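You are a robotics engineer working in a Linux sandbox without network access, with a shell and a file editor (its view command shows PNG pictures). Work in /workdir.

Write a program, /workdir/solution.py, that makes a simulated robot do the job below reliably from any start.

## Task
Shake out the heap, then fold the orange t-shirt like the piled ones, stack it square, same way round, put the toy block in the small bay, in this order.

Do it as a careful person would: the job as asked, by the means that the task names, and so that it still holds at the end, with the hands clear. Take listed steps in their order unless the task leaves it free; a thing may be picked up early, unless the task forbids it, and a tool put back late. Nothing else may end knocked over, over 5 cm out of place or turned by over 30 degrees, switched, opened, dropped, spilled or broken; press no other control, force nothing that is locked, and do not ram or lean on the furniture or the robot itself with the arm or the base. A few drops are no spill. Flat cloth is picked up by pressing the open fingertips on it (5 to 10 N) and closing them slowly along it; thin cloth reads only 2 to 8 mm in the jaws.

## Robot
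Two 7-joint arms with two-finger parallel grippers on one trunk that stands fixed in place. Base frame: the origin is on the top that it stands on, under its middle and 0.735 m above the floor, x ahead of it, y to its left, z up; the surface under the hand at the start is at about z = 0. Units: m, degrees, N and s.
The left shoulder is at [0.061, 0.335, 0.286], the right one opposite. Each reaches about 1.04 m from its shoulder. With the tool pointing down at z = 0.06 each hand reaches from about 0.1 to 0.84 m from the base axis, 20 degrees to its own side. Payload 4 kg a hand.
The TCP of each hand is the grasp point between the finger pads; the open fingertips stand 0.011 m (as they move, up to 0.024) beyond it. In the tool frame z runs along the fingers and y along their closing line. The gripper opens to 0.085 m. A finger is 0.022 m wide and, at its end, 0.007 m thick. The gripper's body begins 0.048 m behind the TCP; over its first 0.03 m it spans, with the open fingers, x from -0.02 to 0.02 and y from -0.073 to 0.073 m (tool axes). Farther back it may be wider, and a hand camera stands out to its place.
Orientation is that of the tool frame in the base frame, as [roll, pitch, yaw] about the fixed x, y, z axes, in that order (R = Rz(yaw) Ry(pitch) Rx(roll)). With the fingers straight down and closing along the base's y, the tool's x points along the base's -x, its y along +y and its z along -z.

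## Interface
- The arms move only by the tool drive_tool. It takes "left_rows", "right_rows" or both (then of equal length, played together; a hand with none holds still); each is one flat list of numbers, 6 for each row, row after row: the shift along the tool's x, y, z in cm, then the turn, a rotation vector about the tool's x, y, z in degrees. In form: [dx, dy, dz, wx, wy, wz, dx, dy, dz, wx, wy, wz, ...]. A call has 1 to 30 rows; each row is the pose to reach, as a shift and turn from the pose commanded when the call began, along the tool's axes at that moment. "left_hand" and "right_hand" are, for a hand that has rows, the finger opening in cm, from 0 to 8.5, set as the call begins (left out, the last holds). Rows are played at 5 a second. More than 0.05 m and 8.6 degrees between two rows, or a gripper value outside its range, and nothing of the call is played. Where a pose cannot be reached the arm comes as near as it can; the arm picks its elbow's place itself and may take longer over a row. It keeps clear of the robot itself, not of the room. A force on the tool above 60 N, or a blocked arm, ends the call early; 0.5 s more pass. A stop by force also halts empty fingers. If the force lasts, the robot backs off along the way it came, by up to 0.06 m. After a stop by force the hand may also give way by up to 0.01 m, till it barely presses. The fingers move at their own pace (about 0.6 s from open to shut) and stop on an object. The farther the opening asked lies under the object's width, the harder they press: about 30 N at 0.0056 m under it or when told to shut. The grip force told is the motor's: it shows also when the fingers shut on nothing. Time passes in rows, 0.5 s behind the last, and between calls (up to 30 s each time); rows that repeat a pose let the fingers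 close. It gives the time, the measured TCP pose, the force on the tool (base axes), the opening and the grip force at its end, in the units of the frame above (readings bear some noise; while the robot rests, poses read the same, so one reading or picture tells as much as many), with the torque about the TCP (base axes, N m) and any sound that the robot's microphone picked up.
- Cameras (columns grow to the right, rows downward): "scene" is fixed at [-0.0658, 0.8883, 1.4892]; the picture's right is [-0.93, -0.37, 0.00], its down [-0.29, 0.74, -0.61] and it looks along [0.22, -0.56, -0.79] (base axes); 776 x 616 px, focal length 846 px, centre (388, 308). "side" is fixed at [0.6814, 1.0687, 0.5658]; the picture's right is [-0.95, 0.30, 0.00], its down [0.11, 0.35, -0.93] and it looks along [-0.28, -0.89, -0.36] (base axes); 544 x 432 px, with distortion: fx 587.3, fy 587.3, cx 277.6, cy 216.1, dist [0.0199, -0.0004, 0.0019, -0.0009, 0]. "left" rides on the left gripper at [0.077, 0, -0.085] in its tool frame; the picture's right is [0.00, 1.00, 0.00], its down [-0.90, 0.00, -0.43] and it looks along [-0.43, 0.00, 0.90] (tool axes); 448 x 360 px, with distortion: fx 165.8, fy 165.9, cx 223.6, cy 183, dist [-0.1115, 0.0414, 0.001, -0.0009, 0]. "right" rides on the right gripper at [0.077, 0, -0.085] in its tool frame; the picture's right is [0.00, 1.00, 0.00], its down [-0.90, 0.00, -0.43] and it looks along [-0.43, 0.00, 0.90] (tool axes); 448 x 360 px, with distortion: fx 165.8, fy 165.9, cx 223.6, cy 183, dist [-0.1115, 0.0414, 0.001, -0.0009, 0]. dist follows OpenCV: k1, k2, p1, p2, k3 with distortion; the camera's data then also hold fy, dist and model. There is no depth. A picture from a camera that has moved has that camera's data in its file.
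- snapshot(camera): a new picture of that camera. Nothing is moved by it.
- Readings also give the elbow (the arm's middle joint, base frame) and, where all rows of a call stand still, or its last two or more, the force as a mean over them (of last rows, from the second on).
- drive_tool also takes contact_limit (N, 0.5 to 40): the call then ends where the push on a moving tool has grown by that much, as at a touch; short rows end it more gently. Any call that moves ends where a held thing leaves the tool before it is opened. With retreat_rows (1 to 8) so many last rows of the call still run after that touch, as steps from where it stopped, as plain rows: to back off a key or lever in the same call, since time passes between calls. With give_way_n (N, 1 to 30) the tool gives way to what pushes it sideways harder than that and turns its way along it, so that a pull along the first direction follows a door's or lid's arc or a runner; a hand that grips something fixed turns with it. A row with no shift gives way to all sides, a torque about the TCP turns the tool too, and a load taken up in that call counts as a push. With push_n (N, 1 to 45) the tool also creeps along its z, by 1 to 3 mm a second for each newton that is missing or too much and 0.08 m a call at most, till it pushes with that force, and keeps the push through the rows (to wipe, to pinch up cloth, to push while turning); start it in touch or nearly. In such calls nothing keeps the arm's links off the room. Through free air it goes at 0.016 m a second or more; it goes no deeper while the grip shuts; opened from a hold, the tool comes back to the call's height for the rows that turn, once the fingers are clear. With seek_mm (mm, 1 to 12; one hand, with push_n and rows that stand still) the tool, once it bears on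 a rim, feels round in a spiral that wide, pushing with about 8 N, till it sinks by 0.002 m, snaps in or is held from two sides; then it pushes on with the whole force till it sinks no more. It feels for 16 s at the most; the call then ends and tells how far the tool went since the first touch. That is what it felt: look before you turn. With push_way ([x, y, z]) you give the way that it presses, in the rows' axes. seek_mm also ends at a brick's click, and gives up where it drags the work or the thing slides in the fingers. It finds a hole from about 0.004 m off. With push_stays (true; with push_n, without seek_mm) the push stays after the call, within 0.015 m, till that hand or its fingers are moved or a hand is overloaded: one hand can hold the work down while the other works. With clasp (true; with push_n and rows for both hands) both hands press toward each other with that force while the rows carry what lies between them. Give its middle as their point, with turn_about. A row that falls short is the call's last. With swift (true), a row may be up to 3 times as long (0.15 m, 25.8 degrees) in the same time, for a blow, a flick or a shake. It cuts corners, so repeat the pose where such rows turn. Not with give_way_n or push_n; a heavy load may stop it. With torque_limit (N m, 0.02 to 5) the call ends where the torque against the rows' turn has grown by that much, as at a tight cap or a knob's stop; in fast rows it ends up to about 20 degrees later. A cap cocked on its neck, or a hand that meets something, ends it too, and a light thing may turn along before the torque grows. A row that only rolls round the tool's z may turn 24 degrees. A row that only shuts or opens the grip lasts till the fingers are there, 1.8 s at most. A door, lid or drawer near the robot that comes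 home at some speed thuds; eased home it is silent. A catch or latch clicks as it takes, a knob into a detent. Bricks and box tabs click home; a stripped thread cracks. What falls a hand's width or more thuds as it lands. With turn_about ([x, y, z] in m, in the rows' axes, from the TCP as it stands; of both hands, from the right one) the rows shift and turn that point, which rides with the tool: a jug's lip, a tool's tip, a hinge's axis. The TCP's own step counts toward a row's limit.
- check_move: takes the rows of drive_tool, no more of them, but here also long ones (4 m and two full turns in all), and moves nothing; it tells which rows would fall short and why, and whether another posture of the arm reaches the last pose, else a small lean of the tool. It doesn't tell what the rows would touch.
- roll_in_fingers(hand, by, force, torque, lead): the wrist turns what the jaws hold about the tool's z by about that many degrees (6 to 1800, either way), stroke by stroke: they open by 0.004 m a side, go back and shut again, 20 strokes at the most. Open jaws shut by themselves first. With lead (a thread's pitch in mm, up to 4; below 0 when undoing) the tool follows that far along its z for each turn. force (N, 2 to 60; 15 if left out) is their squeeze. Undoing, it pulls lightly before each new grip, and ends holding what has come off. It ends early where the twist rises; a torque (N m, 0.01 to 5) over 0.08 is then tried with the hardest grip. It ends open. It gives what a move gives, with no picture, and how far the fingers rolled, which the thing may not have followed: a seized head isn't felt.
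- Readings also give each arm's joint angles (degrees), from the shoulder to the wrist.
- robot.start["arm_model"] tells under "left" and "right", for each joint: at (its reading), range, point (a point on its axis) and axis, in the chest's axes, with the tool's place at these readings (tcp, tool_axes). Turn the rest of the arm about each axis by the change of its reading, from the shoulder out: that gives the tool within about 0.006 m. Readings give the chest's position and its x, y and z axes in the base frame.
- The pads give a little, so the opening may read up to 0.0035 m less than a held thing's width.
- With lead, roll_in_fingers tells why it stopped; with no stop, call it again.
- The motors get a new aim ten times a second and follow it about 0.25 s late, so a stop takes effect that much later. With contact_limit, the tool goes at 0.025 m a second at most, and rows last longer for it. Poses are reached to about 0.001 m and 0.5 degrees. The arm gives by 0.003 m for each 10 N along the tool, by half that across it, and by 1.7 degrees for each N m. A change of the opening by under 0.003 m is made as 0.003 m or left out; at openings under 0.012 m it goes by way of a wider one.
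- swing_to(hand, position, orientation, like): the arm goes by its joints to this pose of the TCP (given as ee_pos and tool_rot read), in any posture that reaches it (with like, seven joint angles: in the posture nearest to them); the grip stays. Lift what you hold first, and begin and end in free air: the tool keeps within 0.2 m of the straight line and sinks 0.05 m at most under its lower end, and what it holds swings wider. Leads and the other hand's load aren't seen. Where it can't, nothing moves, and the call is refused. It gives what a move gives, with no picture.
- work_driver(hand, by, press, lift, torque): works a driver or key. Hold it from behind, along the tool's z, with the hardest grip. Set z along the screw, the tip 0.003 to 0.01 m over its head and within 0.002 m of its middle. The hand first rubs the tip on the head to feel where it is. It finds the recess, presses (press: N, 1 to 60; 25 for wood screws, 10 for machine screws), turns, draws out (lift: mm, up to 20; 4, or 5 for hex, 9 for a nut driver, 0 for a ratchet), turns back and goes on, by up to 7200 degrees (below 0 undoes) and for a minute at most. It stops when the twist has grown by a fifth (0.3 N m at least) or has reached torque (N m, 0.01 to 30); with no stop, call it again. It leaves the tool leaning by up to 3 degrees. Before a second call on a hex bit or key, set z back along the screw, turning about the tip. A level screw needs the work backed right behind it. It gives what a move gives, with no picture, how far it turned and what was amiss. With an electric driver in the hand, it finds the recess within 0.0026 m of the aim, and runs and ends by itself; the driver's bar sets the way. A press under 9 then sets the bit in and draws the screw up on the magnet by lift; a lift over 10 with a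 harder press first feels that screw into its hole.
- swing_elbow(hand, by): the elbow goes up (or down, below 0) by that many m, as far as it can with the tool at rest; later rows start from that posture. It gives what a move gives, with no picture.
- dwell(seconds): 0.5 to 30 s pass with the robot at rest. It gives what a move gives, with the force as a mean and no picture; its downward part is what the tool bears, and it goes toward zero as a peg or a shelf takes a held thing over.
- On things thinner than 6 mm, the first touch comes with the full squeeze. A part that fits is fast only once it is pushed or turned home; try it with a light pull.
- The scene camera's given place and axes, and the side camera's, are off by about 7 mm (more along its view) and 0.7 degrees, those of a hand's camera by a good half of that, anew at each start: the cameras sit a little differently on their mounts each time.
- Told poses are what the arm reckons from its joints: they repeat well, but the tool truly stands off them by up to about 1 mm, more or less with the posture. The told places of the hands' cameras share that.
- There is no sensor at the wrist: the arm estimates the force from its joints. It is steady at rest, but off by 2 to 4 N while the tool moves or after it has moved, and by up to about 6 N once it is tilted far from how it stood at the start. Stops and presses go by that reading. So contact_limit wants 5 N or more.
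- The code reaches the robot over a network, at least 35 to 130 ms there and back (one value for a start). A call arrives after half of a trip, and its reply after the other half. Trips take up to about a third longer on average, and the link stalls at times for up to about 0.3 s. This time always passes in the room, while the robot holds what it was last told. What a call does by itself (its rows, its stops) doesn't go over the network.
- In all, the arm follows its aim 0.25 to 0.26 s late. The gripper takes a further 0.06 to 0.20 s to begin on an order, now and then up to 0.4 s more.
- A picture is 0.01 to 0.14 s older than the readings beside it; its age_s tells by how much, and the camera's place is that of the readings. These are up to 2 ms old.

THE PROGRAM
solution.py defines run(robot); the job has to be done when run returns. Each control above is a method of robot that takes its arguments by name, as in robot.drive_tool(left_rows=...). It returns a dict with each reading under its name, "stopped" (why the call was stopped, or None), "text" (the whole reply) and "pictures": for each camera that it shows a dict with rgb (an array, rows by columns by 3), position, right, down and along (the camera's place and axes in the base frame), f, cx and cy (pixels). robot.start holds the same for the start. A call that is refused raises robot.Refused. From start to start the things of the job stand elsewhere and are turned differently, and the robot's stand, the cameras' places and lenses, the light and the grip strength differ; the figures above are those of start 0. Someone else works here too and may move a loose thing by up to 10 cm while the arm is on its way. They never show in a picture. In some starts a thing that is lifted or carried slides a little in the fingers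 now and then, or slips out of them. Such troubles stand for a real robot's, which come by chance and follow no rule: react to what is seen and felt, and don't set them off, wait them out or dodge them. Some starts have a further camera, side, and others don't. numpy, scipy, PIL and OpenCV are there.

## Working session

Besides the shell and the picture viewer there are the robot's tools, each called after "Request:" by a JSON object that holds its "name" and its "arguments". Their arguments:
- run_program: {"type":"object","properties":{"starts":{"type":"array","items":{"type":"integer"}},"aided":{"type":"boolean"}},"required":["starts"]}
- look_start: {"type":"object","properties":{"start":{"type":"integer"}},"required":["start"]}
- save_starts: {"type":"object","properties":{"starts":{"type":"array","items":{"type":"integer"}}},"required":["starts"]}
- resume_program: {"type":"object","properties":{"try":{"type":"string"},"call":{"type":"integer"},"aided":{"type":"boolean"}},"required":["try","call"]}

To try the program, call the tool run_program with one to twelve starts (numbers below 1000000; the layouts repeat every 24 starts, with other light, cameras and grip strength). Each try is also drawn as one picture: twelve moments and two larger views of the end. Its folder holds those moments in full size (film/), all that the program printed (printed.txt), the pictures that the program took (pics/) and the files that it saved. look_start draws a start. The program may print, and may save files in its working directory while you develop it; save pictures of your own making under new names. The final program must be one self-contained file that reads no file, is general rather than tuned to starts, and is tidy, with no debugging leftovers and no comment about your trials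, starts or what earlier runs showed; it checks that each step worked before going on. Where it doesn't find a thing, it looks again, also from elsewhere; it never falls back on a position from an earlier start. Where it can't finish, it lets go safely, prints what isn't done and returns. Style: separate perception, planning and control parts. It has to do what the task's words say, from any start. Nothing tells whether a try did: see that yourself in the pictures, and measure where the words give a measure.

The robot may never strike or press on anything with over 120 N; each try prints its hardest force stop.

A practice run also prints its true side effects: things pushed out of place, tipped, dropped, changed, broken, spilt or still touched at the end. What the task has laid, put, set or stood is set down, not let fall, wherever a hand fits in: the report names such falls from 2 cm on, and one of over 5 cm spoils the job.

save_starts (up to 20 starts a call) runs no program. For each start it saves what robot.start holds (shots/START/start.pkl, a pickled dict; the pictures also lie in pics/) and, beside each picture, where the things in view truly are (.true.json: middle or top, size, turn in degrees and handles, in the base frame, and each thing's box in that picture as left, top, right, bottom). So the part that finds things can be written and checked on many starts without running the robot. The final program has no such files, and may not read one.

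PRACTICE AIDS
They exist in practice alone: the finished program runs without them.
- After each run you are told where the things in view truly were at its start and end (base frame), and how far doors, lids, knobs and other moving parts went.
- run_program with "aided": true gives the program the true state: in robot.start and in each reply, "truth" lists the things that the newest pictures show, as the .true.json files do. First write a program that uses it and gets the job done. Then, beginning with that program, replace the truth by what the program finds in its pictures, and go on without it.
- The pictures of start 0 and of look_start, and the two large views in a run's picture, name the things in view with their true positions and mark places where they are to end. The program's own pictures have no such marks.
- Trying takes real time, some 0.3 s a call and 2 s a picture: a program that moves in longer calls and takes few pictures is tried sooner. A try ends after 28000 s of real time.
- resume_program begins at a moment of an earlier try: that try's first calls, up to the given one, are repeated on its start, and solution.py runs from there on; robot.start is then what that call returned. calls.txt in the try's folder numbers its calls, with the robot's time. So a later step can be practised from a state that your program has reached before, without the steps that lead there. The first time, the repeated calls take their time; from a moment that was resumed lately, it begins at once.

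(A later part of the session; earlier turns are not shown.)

```bash
cd /workdir && cat src/c_plan.py
```

```text
# ---------------------------------------------------------------- planning

# A pose is (x, y, z, heading, lean x, lean y): the lowest point of the shut fingertips, the side
# that the hand's camera is on, and how far the fingers point off the vertical in x and y.
SHOULDER = {"left": np.array([0.061, 0.335, 0.286]), "right": np.array([0.061, -0.335, 0.286])}
UPPER_ARM, FOREARM, WRIST_TO_TIP, TCP_TO_TIP = 0.4208, 0.3143, 0.3335, 0.024
HAND_BALLS = np.array([(0, 0, -0.03, 0.018), (0, 0, -0.105, 0.05), (0, 0, -0.165, 0.045), (0, 0, -0.225, 0.045),
                       (0, 0, -0.28, 0.047), (0.085, 0, -0.122, 0.028), (0.06, 0, -0.185, 0.04),
                       (0, 0, -WRIST_TO_TIP, 0.058)])
RADII = np.r_[HAND_BALLS[:, 3], 0.045, 0.045, 0.045, 0.06, 0.047, 0.047, 0.047, 0.047]
SWAY = 0.035 * np.r_[np.zeros(len(HAND_BALLS)), 0.25, 0.5, 0.75, 1, 0.8, 0.6, 0.4, 0.2]
STAND_BALLS = np.array([(0, 0, 0.03, 0.06), (0, 0.04, 0.08, 0.05), (0, -0.04, 0.08, 0.05)]
                       + [(0, 0, z, 0.035) for z in np.arange(0.15, 0.8, 0.07)]
                       + [(0.061, y, z, 0.05) for y in (0.335, -0.335) for z in (0.05, 0.13, 0.21, 0.29)])
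SHELF_DEPTH, SHELF_UNDERSIDE, POLE_RADIUS = 0.185, 0.42, 0.06
BLOCK_GRIP, BLOCK_HOVER, BAY_FLOOR, BAY_INSET = 0.016, 0.13, 0.005, 0.041
LOOKOUTS = ((0.4, 0.05), (0.33, 0.3), (0.36, -0.18), (0.25, 0.12))
LEANS = np.array(list(itertools.product(range(-60, 61, 10), repeat=2)), float)
LEANS = LEANS[np.linalg.norm(LEANS, axis=1) <= 66]

Way = namedtuple("Way", "place z heading lean firm", defaults=((0, 0), (0, 0)))
Way.__doc__ = "A pose to pass, the lean it would like, and how firm that wish is across and along the closing line."
Beat = namedtuple("Beat", "ways grip pace", defaults=(None, 0.045))
Beat.__doc__ = "A way for each hand, the finger opening set as it begins, and the length of a row."
SWIFT, FEEL, PRESS = 0.14, 0.008, -0.002
LEVEL, RIGID = (0, 40), (200, 200)
HANGING, HANG_WIDTH = {"left": 70, "right": -90}, 0.45


def tool_axes(poses):
    flat = poses.reshape(-1, 6)
    yaw = np.radians(flat[:, 3])
    upright = np.zeros((len(flat), 3, 3))
    upright[:, 0, 0], upright[:, 1, 0] = np.cos(yaw), np.sin(yaw)
    upright[:, 0, 1], upright[:, 1, 1], upright[:, 2, 2] = np.sin(yaw), -np.cos(yaw), -1
    lean = Rotation.from_rotvec(np.c_[flat[:, 5], -flat[:, 4], np.zeros(len(flat))], degrees=True)
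    return (lean.as_matrix() @ upright).reshape(poses.shape[:-1] + (3, 3))


def fingertip(poses, axes):
    lift = 0.011 * abs(axes[..., 2, 0]) + 0.004 * abs(axes[..., 2, 1])
    return poses[..., :3] + lift[..., None] * (0, 0, 1)


def normalised(vectors):
    return vectors / np.maximum(np.linalg.norm(vectors, axis=-1, keepdims=True), 1e-9)


def elbow_up_joints(hand, tcp, axes):
    """The arm's seven joint angles for a pose of its tool, with the elbow as high as it goes."""
    reach = tcp - (WRIST_TO_TIP - TCP_TO_TIP) * axes[:, 2] - SHOULDER[hand]
    span = min(np.linalg.norm(reach), UPPER_ARM + FOREARM - 1e-3)
    slope, inner, elbow = np.degrees(np.arccos([
        normalised(reach)[2], (UPPER_ARM ** 2 + span ** 2 - FOREARM ** 2) / (2 * UPPER_ARM * span),
        (span ** 2 - UPPER_ARM ** 2 - FOREARM ** 2) / (2 * UPPER_ARM * FOREARM)]))
    forearm = Rotation.from_euler("ZY", [heading_of(reach), slope - inner + elbow], degrees=True)
    roll, pitch, spin = (forearm.inv() * Rotation.from_matrix(axes)).as_euler("ZYZ", degrees=True)
    if abs(roll) > 90:
        roll, pitch, spin = wrap(roll + 180), -pitch, spin + 180
    side = SIDE[hand]
    return np.array([-side * heading_of(reach), slope - inner, 0, elbow, side * roll, pitch, wrap(side * spin + 180)])


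def gaps(balls, radii, others, other_radii):
    """The least distance between two sets of balls."""
    squares = ((balls ** 2).sum(-1)[..., :, None] + (others ** 2).sum(-1)[..., None, :]
               - 2 * balls @ np.swapaxes(others, -1, -2))
    return (np.sqrt(np.maximum(squares, 0)) - (radii[:, None] + other_radii)).min((-1, -2))


def penalty(shortfall):
    return (np.maximum(shortfall, 0) / 0.005) ** 2


class Room:
    """What the arms keep clear of: the back wall with its shelf, the side wall, the stand and loose things."""

    def __init__(self, wall, reached):
        self.wall, self.things = wall, {}
        self.side_wall = wall.local(SHOULDER["right"])[1] - 0.09
        self.widen(reached, 0.1)

    def widen(self, points, spare):
        """The side wall is at least this far beyond things that stand in the room."""
        self.side_wall = min(self.side_wall, self.wall.local(points)[..., 1].min() - spare)

    def note(self, name, box, height):
        """Fill a thing of this height with balls."""
        counts = [max(1, round(size / 0.06)) for size in (box.length, box.width)]
        self.things[name] = [(*box.at((i + 0.5) / counts[0] * box.length - box.length / 2,
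                                      (k + 0.5) / counts[1] * box.width - box.width / 2), height - 0.028, 0.035)
                             for i in range(counts[0]) for k in range(counts[1])]

    def posture(self, hand, poses):
        """The balls that fill the arm in these poses, elbow up, and how hard each pose is to take."""
        axes = tool_axes(poses)
        grip = fingertip(poses, axes)[..., None, :] + HAND_BALLS[:, :3] @ np.swapaxes(axes, -1, -2)
        shoulder, wrist = SHOULDER[hand], grip[..., -1, :]
        span = np.linalg.norm(wrist - shoulder, axis=-1)
        toward = normalised(wrist - shoulder)
        held = np.clip(span, 0.243, UPPER_ARM + FOREARM - 1e-3)[..., None]
        along = (UPPER_ARM ** 2 - FOREARM ** 2 + held ** 2) / (2 * held)
        across = normalised(np.cross((0, 0, 1), toward))
        elbow = shoulder + along * toward + np.sqrt(UPPER_ARM ** 2 - along ** 2) * np.cross(toward, across)
        links = [wrist + (elbow - wrist) * t for t in (0.25, 0.5, 0.75, 1)]
        links += [elbow + (shoulder - elbow) * t for t in (0.2, 0.4, 0.6, 0.8)]
        balls = np.concatenate([grip, np.stack(links, -2)], -2).astype(np.float32)

        forearm = normalised(wrist - elbow)
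        bend = np.degrees(np.arccos(np.clip((forearm * axes[..., 2]).sum(-1), -1, 1)))
        hinge = np.cross(forearm, axes[..., 2])
        hinge = hinge * np.sign((hinge * across).sum(-1))[..., None] + 0.1 * across
        roll = np.degrees(np.arctan2(abs((hinge * axes[..., 0]).sum(-1)), -(hinge * axes[..., 1]).sum(-1)))
        bearing = np.degrees(np.arctan2(toward[..., 1], toward[..., 0]))
        overhead = ((elbow - shoulder) * np.cross(across, (0, 0, 1))).sum(-1)
        strain = (penalty(span - 0.712) + penalty(0.275 - span) + penalty((bend - 108) / 500)
                  + penalty((roll - 155) / 700) + penalty((abs(poses[..., 3] - bearing) - 155) / 1500)
                  + penalty((0.05 - overhead) / 15))

        ahead, left = np.moveaxis(self.wall.local(balls), -1, 0)
        ahead, height = ahead + abs(across[..., :2] @ self.wall.axes[0])[..., None] * SWAY, balls[..., 2]
        shelf = np.hypot(np.maximum(-SHELF_DEPTH - ahead, 0), np.maximum(SHELF_UNDERSIDE - height, 0))
        strain += 2 * penalty((0.015 + RADII - shelf).max(-1)) + penalty((ahead + RADII + 0.035).max(-1))
        strain += 2 * penalty((self.side_wall + RADII - left).max(-1))
        strain += penalty((0.015 + RADII - height)[..., 1:].max(-1))
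        strain += penalty((POLE_RADIUS + RADII - np.linalg.norm(balls[..., :2], axis=-1))[..., len(HAND_BALLS):].max(-1))
        fixed = np.vstack([STAND_BALLS, *self.things.values()]).astype(np.float32)
        count = len(HAND_BALLS)
        return balls, strain + penalty(0.012 - gaps(balls[..., :count, :], RADII[:count], fixed[:, :3], fixed[:, 3]))


def cheapest_chain(costs, leans):
    """One lean for each way, so that their costs and the changes between them add up to the least."""
    total, back = costs[0], []
    for before, after, cost in zip(leans, leans[1:], costs[1:]):
        change = (before ** 2).sum(1)[:, None] + (after ** 2).sum(1) - 2 * before @ after.T
        steps = total[:, None] + change / 22 ** 2
        back.append(steps.argmin(0))
        total = steps.min(0) + cost
    chain = [total.argmin()]
    for choice in reversed(back):
        chain.append(choice[chain[-1]])
    return np.array(chain[::-1]), total.min()


def choose_leans(room, ways, start=None):
    """Poses for both hands' lists of ways, with their cost and the worst strain on the way."""
    poses, balls, strain, wish = {}, {}, {}, {}
    for hand in HANDS:
        wanted = np.array([(*way.place, way.z, way.heading, *way.lean) for way in ways[hand]])
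        poses[hand] = np.repeat(wanted[:, None], len(LEANS), 1)
        poses[hand][..., 4:] += LEANS @ np.array([Frame((0, 0), way.heading).axes for way in ways[hand]])
        balls[hand], strain[hand] = room.posture(hand, poses[hand])
        wish[hand] = (LEANS ** 2).sum(1) / 35 ** 2 + np.array([way.firm for way in ways[hand]]) @ (LEANS.T / 10) ** 2
        if start:
            wish[hand][0] += ((poses[hand][0, :, 4:] - start[hand][4:]) ** 2).sum(1) / 22 ** 2
    every, radii, results = np.arange(len(ways["left"])), RADII.astype(np.float32), []
    for first, second in (HANDS, HANDS[::-1]):
        chain = {first: cheapest_chain(strain[first] + wish[first], poses[first][..., 4:])[0]}
        own = {}
        for hand, other in ((second, first), (first, second), (second, first)):
            near = penalty(0.02 - gaps(balls[hand], radii, balls[other][every, chain[other]][:, None], radii))
            chain[hand], total = cheapest_chain(strain[hand] + wish[hand] + near, poses[hand][..., 4:])
            meeting = near[every, chain[hand]]
            own[hand] = total - meeting.sum()
        worst = (meeting + sum(strain[hand][every, chain[hand]] for hand in HANDS)).max()
        results.append((sum(own.values()) + meeting.sum(), worst,
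                        {hand: poses[hand][every, chain[hand]] for hand in HANDS}))
        if meeting.sum() == 0:
            break
    return min(results, key=lambda result: result[0])


def subdivided(beats, start):
    """The beats, cut so short that the arms are clear between them if they are clear at each."""
    last = {hand: Way(pose[:2], pose[2], pose[3], pose[4:]) for hand, pose in start.items()}
    for beat in beats:
        ways = {**last, **beat.ways}
        ends = {hand: [np.r_[way.place, way.z, way.heading, way.lean] for way in (last[hand], ways[hand])]
                for hand in HANDS}
        length = max(max(np.linalg.norm((b - a)[:3]) / 0.09, abs(b - a)[3] / 40) for a, b in ends.values())
        count = 1 if beat.pace == SWIFT else max(1, math.ceil(length))
        for k in range(1, count):
            between = {hand: a + (b - a) * k / count for hand, (a, b) in ends.items()}
            yield Beat({hand: Way(p[:2], p[2], p[3], p[4:], min(last[hand].firm, ways[hand].firm))
                        for hand, p in between.items()}, beat.grip if k == 1 else None, beat.pace)
        yield Beat(ways, beat.grip if count == 1 else None, beat.pace)
        last = ways


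def plan_motion(room, choices, start):
    """Of several lists of beats, the easiest one, with a pose in the place of each way."""
    results = []
    for rank, beats in enumerate(choices):
        beats = list(subdivided(beats, start))
        cost, worst, poses = choose_leans(room, {hand: [beat.ways[hand] for beat in beats] for hand in HANDS}, start)
        motion = [beat._replace(ways={hand: poses[hand][k] for hand in HANDS}) for k, beat in enumerate(beats)]
        results.append((cost + 2 * rank, worst, motion))
    return min(results, key=lambda result: result[0])[1:]


def both(make, grip=None, pace=0.045):
    """A beat whose ways differ only by the side, +1 for the left hand and -1 for the right."""
    return Beat({hand: make(SIDE[hand]) for hand in HANDS}, grip, pace)


def pinch(ways, opening, hover=0.07):
    """Come down on the cloth with open fingers and shut them."""
    def above(rise):
        return {hand: way._replace(z=way.z + rise, firm=LEVEL if rise < 0.02 else (0, 0)) for hand, way in ways.items()}
    return [Beat(above(hover), opening), Beat(above(0.025)), Beat(above(0.007)), Beat(above(0)), Beat(above(0), 0)]


def overview(middle, heading):
    """Both cameras over a place, each on its own side."""
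    return [[both(lambda s: Way(frame.at(0, s * 0.115), height, frame.heading + 90 * s, -8 * s * frame.axes[1]), 0.02)]
            for height in (0.33, 0.28) for frame in (Frame(middle, heading), Frame(middle, 0.4 * heading))]


def camera_over(hand, place, heading, height):
    """One camera straight above a place, with its hand to one side or the other."""
    return [[Beat({hand: Way(place - 0.077 * unit(turn), height, turn, firm=(3, 0))}, 0.02)]
            for turn in (heading + 90 * SIDE[hand], heading - 90 * SIDE[hand])]


def shake_out(corners, laid):
    """Take the heap by its sleeves, stretch and shake it, and draw it out on the table, chest down."""
    across = heading_of(corners["left"] - corners["right"]) + 2
    outward = unit(across - 47)
    ways = {"left": Way(Frame(corners["left"], across).at(-0.008, -0.015), PRESS, across - 41, -15 * outward),
            "right": Way(Frame(corners["right"], across).at(0.007, -0.022), PRESS, across - 114, 20 * unit(across - 114))}
    beside = {hand: way._replace(place=way.place + 0.03 * SIDE[hand] * outward) for hand, way in ways.items()}
    beats = [Beat({hand: way._replace(z=0.14) for hand, way in beside.items()}),
             Beat({hand: way._replace(z=0.065) for hand, way in beside.items()})]
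    beats += pinch(ways, 0.038, hover=0.045)
    beats.append(Beat({hand: way._replace(z=0.05) for hand, way in ways.items()}))
    return beats + hang_and_lay(laid)


def shake_again(sleeves, laid, tray):
    """Take a shirt that lies badly by its cuffs, or farther in where the tray is near, and shake and lay it anew."""
    ways, half = {}, HANG_WIDTH / 2
    for hand in HANDS:
        cuff = Frame(sleeves.tips[hand], sleeves.frame.heading)
        inset = min((0, 0.015, 0.03, 0.045), key=lambda inset: tray.contains(cuff.at(0.008, -SIDE[hand] * inset), 0.025))
        ways[hand] = Way(cuff.at(0.008, -SIDE[hand] * (0.014 + inset)), PRESS, cuff.heading + HANGING[hand])
        half -= inset / 2
    return pinch(ways, 0.05) + [Beat({hand: way._replace(z=0.05) for hand, way in ways.items()})] + hang_and_lay(laid, half)


def hang_and_lay(laid, taut=HANG_WIDTH / 2):
    frame = Frame(laid.at(-0.125, 0.03), laid.heading + 4)

    def held(ahead, z, lean, half=taut, grip=None, pace=0.045):
        return Beat({hand: Way(frame.at(ahead, SIDE[hand] * half), z, frame.heading + HANGING[hand], lean * frame.axes[0])
                     for hand in HANDS}, grip, pace)
    shake = [(-0.03, 0.43), (-0.1, 0.35), (-0.03, 0.43), (-0.08, 0.36), (0.0, 0.35),
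             (0.06, 0.335), (0.11, 0.32), (0.14, 0.305), (0.14, 0.305)]
    return ([held(0.0, 0.18, 15, half=0.17), held(-0.07, 0.38, 15)]
            + [held(ahead, z, 20, pace=SWIFT) for ahead, z in shake]
            + [held(-0.12, 0.036, 5), held(-0.16, 0.011, 0), held(-0.16, 0.012, 0, grip=0.04), held(-0.16, 0.013, 0),
               held(-0.16, 0.010, 0, half=taut + 0.04), held(-0.16, 0.07, 0, half=taut + 0.04)])


def arc(start, end, z_start, z_end, rise, count=6):
    """Places and heights on a half ellipse."""
    turns = np.linspace(0, math.pi, count + 1)[1:]
    return [(start + (end - start) * (1 - math.cos(turn)) / 2,
             z_start + (z_end - z_start) * turn / math.pi + rise * math.sin(turn)) for turn in turns]


def turn_over(grips, ends, headings, press, land, rise, stroke, tilt=0, end_lean=15, opening=0.035):
    """Pinch an edge with both hands, swing it over to the ends, and stroke it flat while letting go."""
    onward = normalised(sum(ends[hand] - grips[hand] for hand in HANDS))
    beats = pinch({hand: Way(grips[hand], press, headings[hand], tilt * onward) for hand in HANDS}, opening)
    paths = {hand: arc(grips[hand], ends[hand], press + 0.006, land, rise[hand]) for hand in HANDS}
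    for k, lean in enumerate(np.linspace(tilt + 5, -end_lean, 6)):
        beats.append(Beat({hand: Way(*paths[hand][k], headings[hand], lean * onward) for hand in HANDS}))
    for k, (length, lift) in enumerate(stroke):
        beats.append(Beat({hand: Way(ends[hand] + length * onward, land + lift, headings[hand], -end_lean * onward,
                                     (0, 0.5 if lift < 0.02 else 0)) for hand in HANDS}, 0.02 if k == 0 else None, 0.03))
    return beats


FOLD_WIDTH, DRAWN = 0.165, 0.045
TUNE = dict(flap=(0.006, 0, 0.018, 0.03), creases={1: (0.085, 0.087), -1: (0.082, 0.068)}, side_slack=0.016, half_over=0.006,
            carry_land=0.010, carry_lean=15, carry_stroke=((0, 0), (0.002, 0), (0.02, 0.012), (0.03, 0.05)))


def crosswise(heading):
    """The hands' headings with which their fingers close along a heading."""
    return [{"left": heading + left, "right": heading + right} for left, right in ((90, -90), (-90, -90), (90, 90))]


def open_collar(shirt, seams):
    """Turn back the shoulders, which lie folded over onto the shirt's back, and draw the shirt smooth."""
    press, tilt, inset, opening = TUNE["flap"]
    grips = {hand: seams[hand] - inset * shirt.axes[0] for hand in HANDS}
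    ends = {hand: shirt.at(-0.384 + inset - DRAWN, SHOULDER_GRIP * SIDE[hand]) for hand in HANDS}
    rise = {hand: 0.3 * np.linalg.norm(ends[hand] - grips[hand]) for hand in HANDS}
    stroke = ((0, 0), (0.002, 0), (0.026, 0.004), (0.036, 0.05))
    return [turn_over(grips, ends, headings, press, 0.005, rise, stroke, tilt, 10, opening) for headings in crosswise(shirt.heading)]


def close_collar(sleeves):
    """Fold the shoulders over onto the back, so that they hang on that side when the cuffs are lifted."""
    places = {hand: (sleeves.back(SHOULDER_GRIP * SIDE[hand]), SHOULDER_GRIP * SIDE[hand]) for hand in HANDS}
    grips = {hand: sleeves.frame.at(ahead + 0.009, left) for hand, (ahead, left) in places.items()}
    ends = {hand: sleeves.frame.at(0.08, left) for hand, (_, left) in places.items()}
    stroke = ((0, 0), (0.002, 0), (0.026, 0.006), (0.036, 0.05))
    return [turn_over(grips, ends, headings, PRESS, 0.01, dict.fromkeys(HANDS, 0.06), stroke)
            for headings in crosswise(sleeves.frame.heading)]


def fold_side(shirt, sign, hem, waist, cuff, neck):
    """Fold one side with its sleeve over the back; either hand may take the hem."""
    at_hem, at_neck = TUNE["creases"][sign]
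    start, end = shirt.at(0, waist + sign * (at_hem - BODY_WIDTH / 2)), shirt.at(-0.33, neck + sign * at_neck)
    crease = Frame(start, heading_of(start - end))
    corners = crease.local([shirt.at(-0.022, hem), shirt.at(*cuff)])
    grips = [crease.at(ahead, left - sign * 0.004) for ahead, left in corners]
    ends = [crease.at(ahead, sign * min(TUNE["side_slack"] - sign * left, sign * left)) for ahead, left in corners]
    stroke = ((0, 0), (0.002, 0), (0.03, 0.012), (0.04, 0.05))
    return [turn_over(dict(zip(order, grips)), dict(zip(order, ends)), dict(zip(order, shirt.heading + np.array([0, turn]))),
                      PRESS, 0.007, dict(zip(order, 0.62 * abs(corners[:, 1]))), stroke, end_lean=20)
            for order in (HANDS, HANDS[::-1]) for turn in (0, -25, 25)]


def fold_in_half(strip, shoulders):
    """Bring the shoulders of the strip over onto its hem."""
    grips = {hand: strip.at(ahead + 0.009, left) for hand, (ahead, left) in shoulders.items()}
    ends = {hand: strip.at(strip.length / 2 + TUNE["half_over"] - 0.016, left) for hand, (_, left) in shoulders.items()}
    stroke = ((0, 0), (0.002, 0), (0.025, 0.004), (0.04, 0.05))
    return [turn_over(grips, ends, headings, PRESS + 0.001, 0.014, dict.fromkeys(HANDS, 0.14), stroke, tilt=7)
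            for headings in crosswise(strip.heading)]


def stack(packet, corners, pile, base):
    """Take the folded shirt by its fold, carry it hanging and draw it out on the pile."""
    hang, land = packet.length - 0.005, PILE_TOP + TUNE["carry_land"]
    goal = Frame(pile.at(0.002, 0.004), pile.heading)

    def beats(headings):
        def held(frame, ahead, z, lean, grip=None, pace=0.04, firm=(0, 0)):
            return Beat({hand: Way(frame.at(corners[hand][0] + 0.008 + ahead, corners[hand][1]), z,
                                   headings[hand] + wrap(frame.heading - packet.heading), lean * frame.axes[0], firm)
                         for hand in HANDS}, grip, pace)
        plan = pinch(held(packet, 0, base + 0.003, 12).ways, 0.04)
        plan += [held(packet, 0.01, base + 0.04, 8), held(packet, 0.3 * hang, base + 0.55 * hang, 5),
                 held(packet, 0.7 * hang, base + hang, 0), held(packet, 0.7 * hang, PILE_TOP + hang + 0.04, 0),
                 held(goal, hang + 0.02, PILE_TOP + hang + 0.04, -10), held(goal, hang + 0.03, PILE_TOP + hang - 0.01, -10)]
        plan += [held(goal, ahead * hang, land + up * hang, TUNE["carry_lean"] * (1 - up), pace=0.03, firm=(0, 0.5 * (up < 0.2)))
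                 for ahead, up in ((0.9, 0.8), (0.6, 0.62), (0.35, 0.38), (0.14, 0.16), (0.04, 0.04))]
        return plan + [held(goal, 0.012 - length, land + lift, TUNE["carry_lean"], 0.025 if k == 0 else None, 0.03,
                            (0, 1 if lift < 0.02 else 0)) for k, (length, lift) in enumerate(TUNE["carry_stroke"])]
    return [beats(headings) for headings in crosswise(packet.heading)]


def bearing(hand, place):
    return heading_of(place - SHOULDER[hand][:2])


def short_of(place, heading, lean, distance):
    """The place and height that lie this far back along a leaning hand."""
    return place - distance * math.sin(math.radians(lean)) * unit(heading), distance * math.cos(math.radians(lean))


def block_hold(room, hand, places):
    """The cost, lean and headings of the easiest hold on the block that suits its start and its goal."""
    holds = []
    for lean in (0, -12, 12, -24, 24, -36, 36):
        cost, headings = (lean / 20) ** 2, []
        for place, approach in zip(places, (BLOCK_HOVER, 0)):
            turns = wrap(place.heading - bearing(hand, place.origin) + np.arange(0, 360, 90))
            poses = np.array([[(*point, BLOCK_GRIP + z, heading, *lean * unit(heading)) for point, z in (
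                (place.origin, 0), (place.origin, 0.06), short_of(place.origin, heading, lean, approach))]
                for heading in turns + bearing(hand, place.origin)])
            costs = room.posture(hand, poses)[1].sum(1) + (turns / 120) ** 2
            cost += costs.min()
            headings.append(poses[costs.argmin(), 0, 3])
        holds.append((cost, lean, headings))
    return min(holds)


def move_block(hand, block, route, floor, lean, headings):
    """Stand over the block, pick it up, carry it low along a route and set it down on a floor at its end."""
    def held(place, z, heading, grip=None, pace=0.04, firm=RIGID):
        return Beat({hand: Way(place, BLOCK_GRIP + z, heading, lean * unit(heading), firm)}, grip, pace)
    first, last = headings
    return ([held(*short_of(block.origin, first, lean, BLOCK_HOVER), first, 0.075),
             held(*short_of(block.origin, first, lean, 0.05), first),
             held(block.origin, 0, first, pace=FEEL), held(block.origin, 0, first, 0), held(block.origin, 0.025, first),
             held(block.origin, 0.04, first, firm=(0, 0))]
            + [held(place, 0.04, last, firm=(0, 0)) for place in route]
            + [held(route[-1], 0.035, last), held(route[-1], floor - 0.002, last, pace=FEEL),
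               held(route[-1], floor, last, 0.054), held(route[-1], floor + 0.001, last), held(route[-1], 0.07, last)])


def with_other_aside(room, hand, choices):
    """The same motions of one hand, after the other has gone to one of the places where it can wait."""
    other = HANDS[hand == "left"]
    across = max(room.wall.local(SHOULDER[other])[1] + 0.2 * SIDE[other], room.side_wall + 0.08)
    return [[Beat({other: Way(room.wall.at(ahead, across), 0.26, room.wall.heading)})] + beats
            for ahead in (-0.42, -0.3) for beats in choices]


def key_cost(room, choices):
    """The cost of the easiest of these motions, judged by a few of its beats."""
    costs = []
    for beats in choices:
        keys = [beat for k, beat in enumerate(beats[:0:-1]) if beat.grip is not None or k % 2 == 0][::-1]
        costs.append(choose_leans(room, {hand: [beat.ways[hand] for beat in keys] for hand in HANDS})[0])
    return min(costs)


def choose_work_place(room, clearance):
    """Where to lay the shirt: on bare table, and where the two arms get through every fold with ease."""
    rim = np.array([(ahead, s * left) for s in (1, -1) for ahead, left in (
        (0.02, 0), (0.02, 0.08), (0.02, 0.16), (-0.07, 0.18), (-0.14, 0.16), (-0.21, 0.2), (-0.3, 0.25),
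        (-0.355, 0.255), (-0.42, 0.16), (-0.465, 0.115), (-0.475, 0.06), (-0.46, 0))] + [(-0.3, 0.3), (-0.265, -0.26)])
    tracks = np.array([(ahead, left) for ahead in np.arange(-0.4, 0, 0.04) for left in (-0.12, -0.04, 0.04, 0.12)])

    def crowding(laid):
        spare = clearance[TABLE_GRID.index(laid.origin + np.vstack([rim, tracks]) @ laid.axes)]
        return (np.maximum(0.04 - spare, 0) ** 2).sum() / 0.006 ** 2 + 100 * (spare == 0).sum()

    def effort(laid):
        shirt = Frame(laid.at(-DRAWN), laid.heading)
        strip = Box(shirt.at(-0.2), shirt.heading, 0.4, FOLD_WIDTH)
        packet = Box(shirt.at(-0.09), shirt.heading, 0.2, FOLD_WIDTH)
        steps = [[hang_and_lay(laid)], open_collar(laid, {hand: laid.at(-0.195, 0.02 + SHOULDER_GRIP * SIDE[hand]) for hand in HANDS}),
                 fold_in_half(strip, {hand: (-0.2, 0.06 * SIDE[hand]) for hand in HANDS}),
                 [beats[:8] for beats in stack(packet, {hand: (-0.1, 0.064 * SIDE[hand]) for hand in HANDS}, packet, 0)]]
        steps += [fold_side(shirt, sign, sign * BODY_WIDTH / 2, sign * BODY_WIDTH / 2, (-0.31, sign * 0.235), 0)[::3] for sign in (1, -1)]
        return crowding(laid) + sum(key_cost(room, choices) for choices in steps)

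    def shirt_at(place):
        return Frame(Frame(place[:2], place[2]).at(0.21), place[2])
    places = np.array(list(itertools.product(np.arange(0.28, 0.57, 0.02), np.arange(-0.2, 0.45, 0.02), range(-30, 61, 6))))
    crowded = np.array([crowding(shirt_at(place)) for place in places])
    tried = []
    for k in np.argsort(crowded + np.abs(places - (0.44, 0, 20)) @ (10, 3, 0.02)):
        if len(tried) == 30:
            break
        if all(np.linalg.norm((places[k] - place) / (0.05, 0.06, 14)) > 1 for _, place in tried):
            tried.append((effort(shirt_at(places[k])), places[k]))
    cost, place = min(tried, key=lambda item: item[0])
    for step in np.vstack([np.diag((0.02, 0.025, 6)), -np.diag((0.02, 0.025, 6))] * 2):
        cost, place = min((cost, place), (effort(shirt_at(place + step)), place + step), key=lambda item: item[0])
    return shirt_at(place)
```

```bash
cd /workdir && cat src/d_ctl.py src/e_job.py
```

```text
# ----------------------------------------------------------------- control

class Arms:
    """Plays planned motions on the robot and keeps its latest readings."""

    ROWS_A_CALL, FIRM_HOLD, DRIFT = 10, 0.0014, 0.05

    def __init__(self, robot):
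        self.robot, self.reading = robot, robot.start
        self.pose, self.aim, self.holding = {}, {}, ()
        for hand in HANDS:
            heading = bearing(hand, self.measured(hand)[0][:2]) - SIDE[hand] * self.joints(hand)[6]
            self.pose[hand] = np.array([0, 0, 0, heading, 0, 0])
        self.adopt_measured()
        self.offsets = {hand: mount_offset(View(robot.start["pictures"][hand], self.opening(hand)), *self.measured(hand))
                        for hand in HANDS}

    def measured(self, hand):
        return (np.array(self.reading[hand + "_ee_pos"], float),
                Rotation.from_euler("xyz", self.reading[hand + "_tool_rot"], degrees=True).as_matrix())

    def joints(self, hand):
        return self.reading[hand + "_joint angles"]

    def opening(self, hand):
        return self.reading[hand + "_grip_width"]

    def view(self, camera, reply=None):
        picture = (reply or self.robot.snapshot(camera=camera))["pictures"][camera]
        return View(picture, self.opening(camera), self.offsets[camera]) if camera in HANDS else View(picture)

    def adopt_measured(self, hands=HANDS):
        """Go on from where the hands really are."""
        for hand in hands:
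            tcp, axes = self.aim[hand] = self.measured(hand)
            lean = normalised(axes[:2, 2]) * math.degrees(math.acos(min(1, -axes[2, 2])))
            pose = np.r_[tcp + TCP_TO_TIP * axes[:, 2], self.pose[hand][3], lean]
            turn = tool_axes(pose).T @ axes
            pose[3] -= heading_of(turn[:2, 0])
            pose[2] -= fingertip(pose, axes)[2] - pose[2]
            self.pose[hand] = pose

    def raise_elbows(self, untangle=False):
        """The plans count on the elbows being up; on their own they drift sideways, and a wrist may flip over."""
        for hand in HANDS:
            tcp, axes = self.aim[hand]
            usual = np.clip(elbow_up_joints(hand, tcp, axes), -172, 172)
            drift = Frame(SHOULDER[hand], -SIDE[hand] * usual[0]).local(self.reading[hand + "_elbow"])[1]
            tangled = abs(usual - self.joints(hand)).max() > 70
            if (untangle and tangled) or (abs(drift) > self.DRIFT and not tangled and self.pose[hand][2] > 0.035):
                with contextlib.suppress(self.robot.Refused):
                    self.reading = self.robot.swing_to(hand=hand, position=tcp.tolist(), like=usual.tolist(),
                                                       orientation=Rotation.from_matrix(axes).as_euler("xyz", degrees=True).tolist())
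            elif abs(drift) > 2 * self.DRIFT and self.pose[hand][2] > 0.035:
                with contextlib.suppress(self.robot.Refused):
                    self.reading = self.robot.swing_elbow(hand=hand, by=0.2)
                    self.aim[hand] = self.measured(hand)

    def drive(self, paths, **options):
        """Pass these poses in one call, one a row. Only a call that feels its way may end early."""
        aims = {}
        for hand in HANDS:
            poses = np.array(paths[hand])
            axes = tool_axes(poses)
            tcp = fingertip(poses, axes) - TCP_TO_TIP * axes[:, :, 2]
            origin, frame = self.aim[hand]
            turns = Rotation.from_matrix(frame.T @ axes).as_rotvec(degrees=True)
            options[hand + "_rows"] = np.c_[100 * (tcp - origin) @ frame, turns].round(4).ravel().tolist()
            aims[hand] = poses[-1], (tcp[-1], axes[-1])
        self.reading = self.robot.drive_tool(**options)
        for hand in HANDS:
            self.pose[hand], self.aim[hand] = aims[hand]
        astray = max(np.linalg.norm(self.measured(hand)[0] - self.aim[hand][0]) for hand in HANDS)
        if self.reading["stopped"] or astray > 0.015:
            self.adopt_measured()
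            if "contact_limit" not in options or astray > 0.015:
                raise Setback(self.reading["stopped"] or "a hand fell short of its path")

    def rows(self, motion):
        paths = {hand: [self.pose[hand]] for hand in HANDS}
        for beat in motion:
            turn = 24 if beat.pace == SWIFT else 8
            changes = {hand: beat.ways[hand] - paths[hand][-1] for hand in HANDS}
            count = max(max(np.linalg.norm(change[:3]) / beat.pace, np.linalg.norm(change[3:]) * 1.15 / turn)
                        for change in changes.values())
            count = max(1, math.ceil(count - 1e-6))
            for hand, change in changes.items():
                paths[hand] += [paths[hand][-1] + change * (k + 1) / count for k in range(count)]
        return {hand: path[1:] for hand, path in paths.items()}

    def set_grip(self, hands, opening, sink=0.0):
        paths = {hand: [self.pose[hand] - (0, 0, sink * (hand in hands), 0, 0, 0)] for hand in HANDS}
        self.drive(paths, **{hand + "_hand": 100 * opening for hand in hands})

    def empty(self, hands, least=0.0005):
        return [hand for hand in hands if self.opening(hand) < least]

    def shut(self, hands, opening):
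        """Shut the fingers; those that get too little for a firm hold try again a little lower."""
        self.set_grip(hands, 0)
        for _ in range(3):
            missed = self.empty(hands, self.FIRM_HOLD)
            if missed and opening < 0.06:
                self.set_grip(missed, opening, sink=-0.008)
                self.set_grip(missed, opening, sink=0.0095)
                self.set_grip(missed, 0)
        if self.empty(hands, self.FIRM_HOLD):
            raise Setback("the fingers got no firm hold")
        self.holding = hands

    def play(self, motion, hands=HANDS):
        """Go through the beats in runs of the same grip and manner, watching what these hands hold."""
        def manner(beat):
            return {"swift": True} if beat.pace == SWIFT else {"contact_limit": 8} if beat.pace == FEEL else {}
        runs, opening, flying, floor = [], 0, False, {}
        for beat in motion:
            if runs and beat.grip is None and runs[-1][0].grip != 0 and manner(beat) == manner(runs[-1][0]):
                runs[-1].append(beat)
            else:
                runs.append([beat])
        for run in runs:
            options = manner(run[0])
            if run[0].grip == 0:
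                self.shut(hands, opening)
                continue
            if run[0].grip:
                opening, self.holding = run[0].grip, ()
                options.update({hand + "_hand": 100 * opening for hand in hands})
            paths = self.rows(run)
            for hand, height in floor.items():
                paths[hand] = np.maximum(paths[hand], (-np.inf, -np.inf, height, -np.inf, -np.inf, -np.inf))
            count = len(paths["left"])
            for part in np.array_split(range(count), math.ceil(count / (14 if "swift" in options else self.ROWS_A_CALL))):
                if not flying:
                    self.raise_elbows()
                self.drive({hand: [paths[hand][k] for k in part] for hand in HANDS}, **options)
                flying = "swift" in options
                if self.empty(self.holding):
                    raise Setback("what was held has slipped out of the fingers")
            floor = {hand: self.pose[hand][2] for hand in hands if self.reading["stopped"]}

    def let_go(self):
        """Set down whatever is still held, open the fingers and lift the hands clear."""
        def shift(heights, **beat):
            poses = {hand: np.r_[pose[:2], heights.get(hand, pose[2]), pose[3:]] for hand, pose in self.pose.items()}
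            with contextlib.suppress(Setback, self.robot.Refused):
                self.play([Beat(poses, **beat)])
        held, self.holding = [hand for hand in self.holding if not self.empty([hand])], ()
        if held:
            shift({hand: min(self.pose[hand][2], 0.1) for hand in held})
            shift({hand: min(self.pose[hand][2], BLOCK_GRIP) for hand in held}, pace=FEEL)
        shift({}, grip=max(0.03, *(min(self.opening(hand) + 0.015, 0.08) for hand in HANDS)))
        shift({hand: max(self.pose[hand][2], 0.12) for hand in HANDS})

# --------------------------------------------------------------------- job

class Job:
    """The steps in their order. Each has a check by eye and is repeated while the check fails."""

    def __init__(self, robot):
        self.arms, self.troubles = Arms(robot), (Setback, robot.Refused)
        self.cameras = list(robot.start["pictures"])
        self.first_views = [self.arms.view(camera, robot.start) for camera in self.cameras]
        self.room = self.views = self.laid = self.place = self.sleeves = self.shirt = self.folded = None
        self.pile = self.tray = self.block = None
        self.on_pile = self.in_bay = False

    def steps(self):
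        return [("finding the things", self.is_surveyed, self.survey, 3),
                ("shaking out the shirt", self.is_spread, self.spread, 12),
                ("folding its sides", self.is_narrow, self.fold_side, 5),
                ("folding it in half", self.is_halved, self.fold_in_half, 3),
                ("stacking it", self.is_stacked, self.stack, 3),
                ("putting the block in the small bay", self.is_tidy, self.put_block_away, 9)]

    def persist(self, check, act, tries):
        """Returns why the step is not done, or None."""
        reason = None
        for tries_left in range(tries, -1, -1):
            try:
                if check():
                    return None
                if tries_left:
                    reason = "it does not look right"
                    act()
            except self.troubles as trouble:
                reason, self.views = str(trouble), None
                self.arms.let_go()
        return reason

    def move(self, choices, hands=HANDS):
        strain, motion = plan_motion(self.room, choices, self.arms.pose)
        if strain > 80:
            raise Setback("the arms have no clear way")
        self.views = None
        self.arms.play(motion, hands)

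    def look(self, frame):
        """Both hands' views from above a place; they stay good until something is moved."""
        if self.views is None:
            self.move(overview(frame.origin, frame.heading))
            self.arms.raise_elbows(untangle=True)
            self.views = {hand: self.arms.view(hand) for hand in HANDS}
        return self.views

    def look_closely(self, hand, frame, height, alone=False):
        choices = camera_over(hand, frame.origin, frame.heading, height)
        self.move(with_other_aside(self.room, hand, choices) if alone else choices, [hand])
        self.arms.raise_elbows(untangle=True)
        return self.arms.view(hand)

    def search(self, name, find, views=()):
        """Find a thing in these views, or else in new ones from other places over the table."""
        thing = find(views)
        for place in LOOKOUTS:
            if thing is None:
                with contextlib.suppress(Setback):
                    self.move(overview(np.array(place), self.room.wall.heading))
                thing = find([self.arms.view(camera) for camera in self.cameras])
        return found(thing, name)

    def search_block(self, views=()):
        return self.search("block", lambda views: find_block(views, self.room.wall, self.tray), views)

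    def over_shirt(self, views, heading):
        """The place from which to look down on the shirt, no nearer to the wall than the shelf allows."""
        ahead, left = self.room.wall.local(self.search("shirt", lambda views: spot(views, ORANGE, TABLE_GREY), views))
        return Frame(self.room.wall.at(min(ahead, -0.3), left), heading)

    def see_shirt(self, height):
        place = self.over_shirt(self.look(self.place).values(), self.place.heading)
        if np.linalg.norm(place.origin - self.place.origin) > 0.1:
            self.place, self.views = place, None
        return cloth_outline(self.look(self.place).values(), self.place.origin, height)

    def see_pile(self, views=()):
        place = None if self.pile is None else self.pile.origin
        for _ in range(3):
            if place is None:
                place = self.search("pile", lambda views: spot(views, TEAL, TRAY_WOOD), views)
            self.room.widen(place, 0.16)
            view = self.look_closely("right", Frame(place, self.room.wall.heading), 0.3)
            pile, place, views = find_pile(view), None, [view]
            if pile:
                self.pile, self.tray = pile, find_tray(view, pile)
                self.room.widen(self.tray.corners(), 0.045)
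                return view
        raise Setback("the pile is not in sight")

    def is_surveyed(self):
        return self.laid is not None

    def survey(self):
        self.arms.raise_elbows(untangle=True)
        views, right_hand = self.first_views, self.arms.pose["right"][:2]
        self.room = Room(find_back_wall(views) or Frame((0.75, 0), 0), right_hand)
        self.place = self.over_shirt(views, self.room.wall.heading)
        views = views + list(self.look(self.place).values())
        cloth = found(find_cloth(self.views.values(), TABLE_GRID, 0.005), "heap")
        self.room = Room(self.search("back wall", find_back_wall, views), right_hand)
        self.block = self.search_block(views)
        views.append(self.see_pile(views))
        self.room.note("block", self.block, BLOCK_SIZE)
        self.room.note("pile", self.pile, PILE_TOP)
        solids = [self.tray, self.block, Box((0, 0), 0, 0.14, 0.18)] + [Box(SHOULDER[hand], 0, 0.1, 0.1) for hand in HANDS]
        self.laid = choose_work_place(self.room, free_room([view for view in views if view.on_hand], cloth, solids))

    def is_spread(self):
        outline, self.shirt = self.see_shirt(0.004), None
        self.sleeves = Sleeves(outline, self.laid.heading)
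        with contextlib.suppress(Setback):
            self.shirt = Spread(outline, self.laid.heading)
        if not (self.shirt and self.sleeves.apart and self.shirt.is_even(self.sleeves, 0.375)):
            return False
        self.place = Frame(self.shirt.frame.at(-0.21), self.shirt.frame.heading)
        return True

    def spread(self):
        """Do the next thing that the shirt needs to come to lie flat, by how it lies now."""
        if self.sleeves.apart and self.sleeves.shoulders_out:
            self.move(close_collar(self.sleeves))
            self.sleeves, self.shirt = Sleeves(self.see_shirt(0.004), self.laid.heading), None
        seams = self.shirt and self.shirt.is_even(self.sleeves, 0.24) and find_seams(self.views, self.shirt.top)
        if not self.sleeves.apart:
            motions = [shake_out(find_sleeves(self.views, self.place.origin, self.room.wall.heading), self.laid)]
        else:
            motions = open_collar(self.shirt.frame, seams) if seams else [shake_again(self.sleeves, self.laid, self.tray)]
        self.place = Frame(self.laid.at(-0.19), self.laid.heading)
        self.move(motions)

    def unfolded_sides(self):
        return [sign for sign in (1, -1)
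                if max(sign * self.shirt.cuff(sign)[1], sign * self.shirt.side(sign, -0.025)) > FOLD_WIDTH / 2 + 0.045]

    def is_narrow(self):
        self.shirt = Shape(self.see_shirt(0.006), self.shirt.frame)
        return not self.unfolded_sides()

    def fold_side(self):
        shirt, sign = self.shirt, self.unfolded_sides()[0]
        self.move(fold_side(shirt.frame, sign, shirt.side(sign, -0.025), shirt.side(sign, -0.1), shirt.cuff(sign), shirt.neck()))

    def see_folded(self, outline, heading):
        self.folded = Shape(outline, fitted_box(outline, heading))
        return self.folded.frame

    def back_corners(self, inset):
        """Where to pinch the back end of the folded shirt, near its two sides."""
        sides = {hand: self.folded.side(SIDE[hand], 0.035 - self.folded.frame.length / 2) - SIDE[hand] * inset for hand in HANDS}
        return {hand: (self.folded.back(left), left) for hand, left in sides.items()}

    def is_halved(self):
        return self.see_folded(self.see_shirt(0.012), self.place.heading).length < 0.26

    def fold_in_half(self):
        strip = self.folded.frame
        self.place = Frame(strip.at(0.1), strip.heading)
        self.move(fold_in_half(strip, self.back_corners(0.017)))

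    def is_stacked(self):
        if not self.on_pile:
            return False
        view = self.look_closely("right", self.pile, 0.3, alone=True)
        self.tray = find_tray(view, self.pile)
        packet = self.see_folded(cloth_outline([view], self.pile.origin, PILE_TOP + 0.012), self.pile.heading)
        return np.linalg.norm(packet.origin - self.pile.origin) < 0.016 and abs(wrap(packet.heading - self.pile.heading)) < 6

    def stack(self):
        if not self.on_pile:
            if not self.is_halved():
                raise Setback("the folded shirt has come undone")
            self.see_pile()
        self.room.things.pop("pile", None)
        self.move(stack(self.folded.frame, self.back_corners(0.024), self.pile, PILE_TOP * self.on_pile))
        self.on_pile = True
        self.room.note("pile", self.pile, PILE_TOP + 0.025)

    def bay(self):
        return Frame(self.tray.at(self.tray.length / 2 - BAY_INSET), self.tray.heading)

    def is_tidy(self):
        if self.in_bay:
            self.in_bay = block_is_in(self.look_closely("right", self.bay(), 0.2, alone=True), self.bay())
        return self.in_bay

    def block_stays(self, view, leeway):
        """Whether the block is where it was thought to be; either way it is then known anew."""
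        before, self.block = self.block, self.search_block([view])
        return np.linalg.norm(self.block.origin - before.origin) < leeway

    def put_block_away(self):
        self.room.things.pop("block", None)
        bay = self.bay()
        cost, hand = min((block_hold(self.room, hand, [self.block, bay])[0], hand) for hand in HANDS)
        side = np.sign(bay.local(self.block.origin)[1])
        target, route, floor = bay, [bay.at(0, 0.19 * side), bay.origin], BAY_FLOOR
        if cost > 12 and np.linalg.norm(self.block.origin - self.place.origin) > 0.1:
            target, route, floor = self.place, [self.place.origin], 0.0
            hand = min(HANDS, key=lambda hand: block_hold(self.room, hand, [self.block, target])[0])
        above = Frame(self.block.origin, bearing(hand, self.block.origin))
        if not self.block_stays(self.look_closely(hand, above, 0.14, alone=True), 0.04):
            return
        for _ in range(2):
            beats = move_block(hand, self.block, route, floor, *block_hold(self.room, hand, [self.block, target])[1:])
            self.move(with_other_aside(self.room, hand, [beats[:1]]), [hand])
            if self.block_stays(self.arms.view(hand), 0.012):
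                self.in_bay = target is bay
                self.move(with_other_aside(self.room, hand, [beats]), [hand])
                self.block = target
                return


def found(thing, name):
    if thing is None:
        raise Setback(f"the {name} is not in sight")
    return thing


def run(robot):
    job = Job(robot)
    steps = job.steps()
    for number, (name, check, act, tries) in enumerate(steps):
        reason = job.persist(check, act, tries)
        if reason:
            print(f"Stopped at {name}: {reason}. Not done:", "; ".join(step[0] for step in steps[number:]))
            return
    print("The shirt is folded and stacked, and the block is in the small bay.")
```

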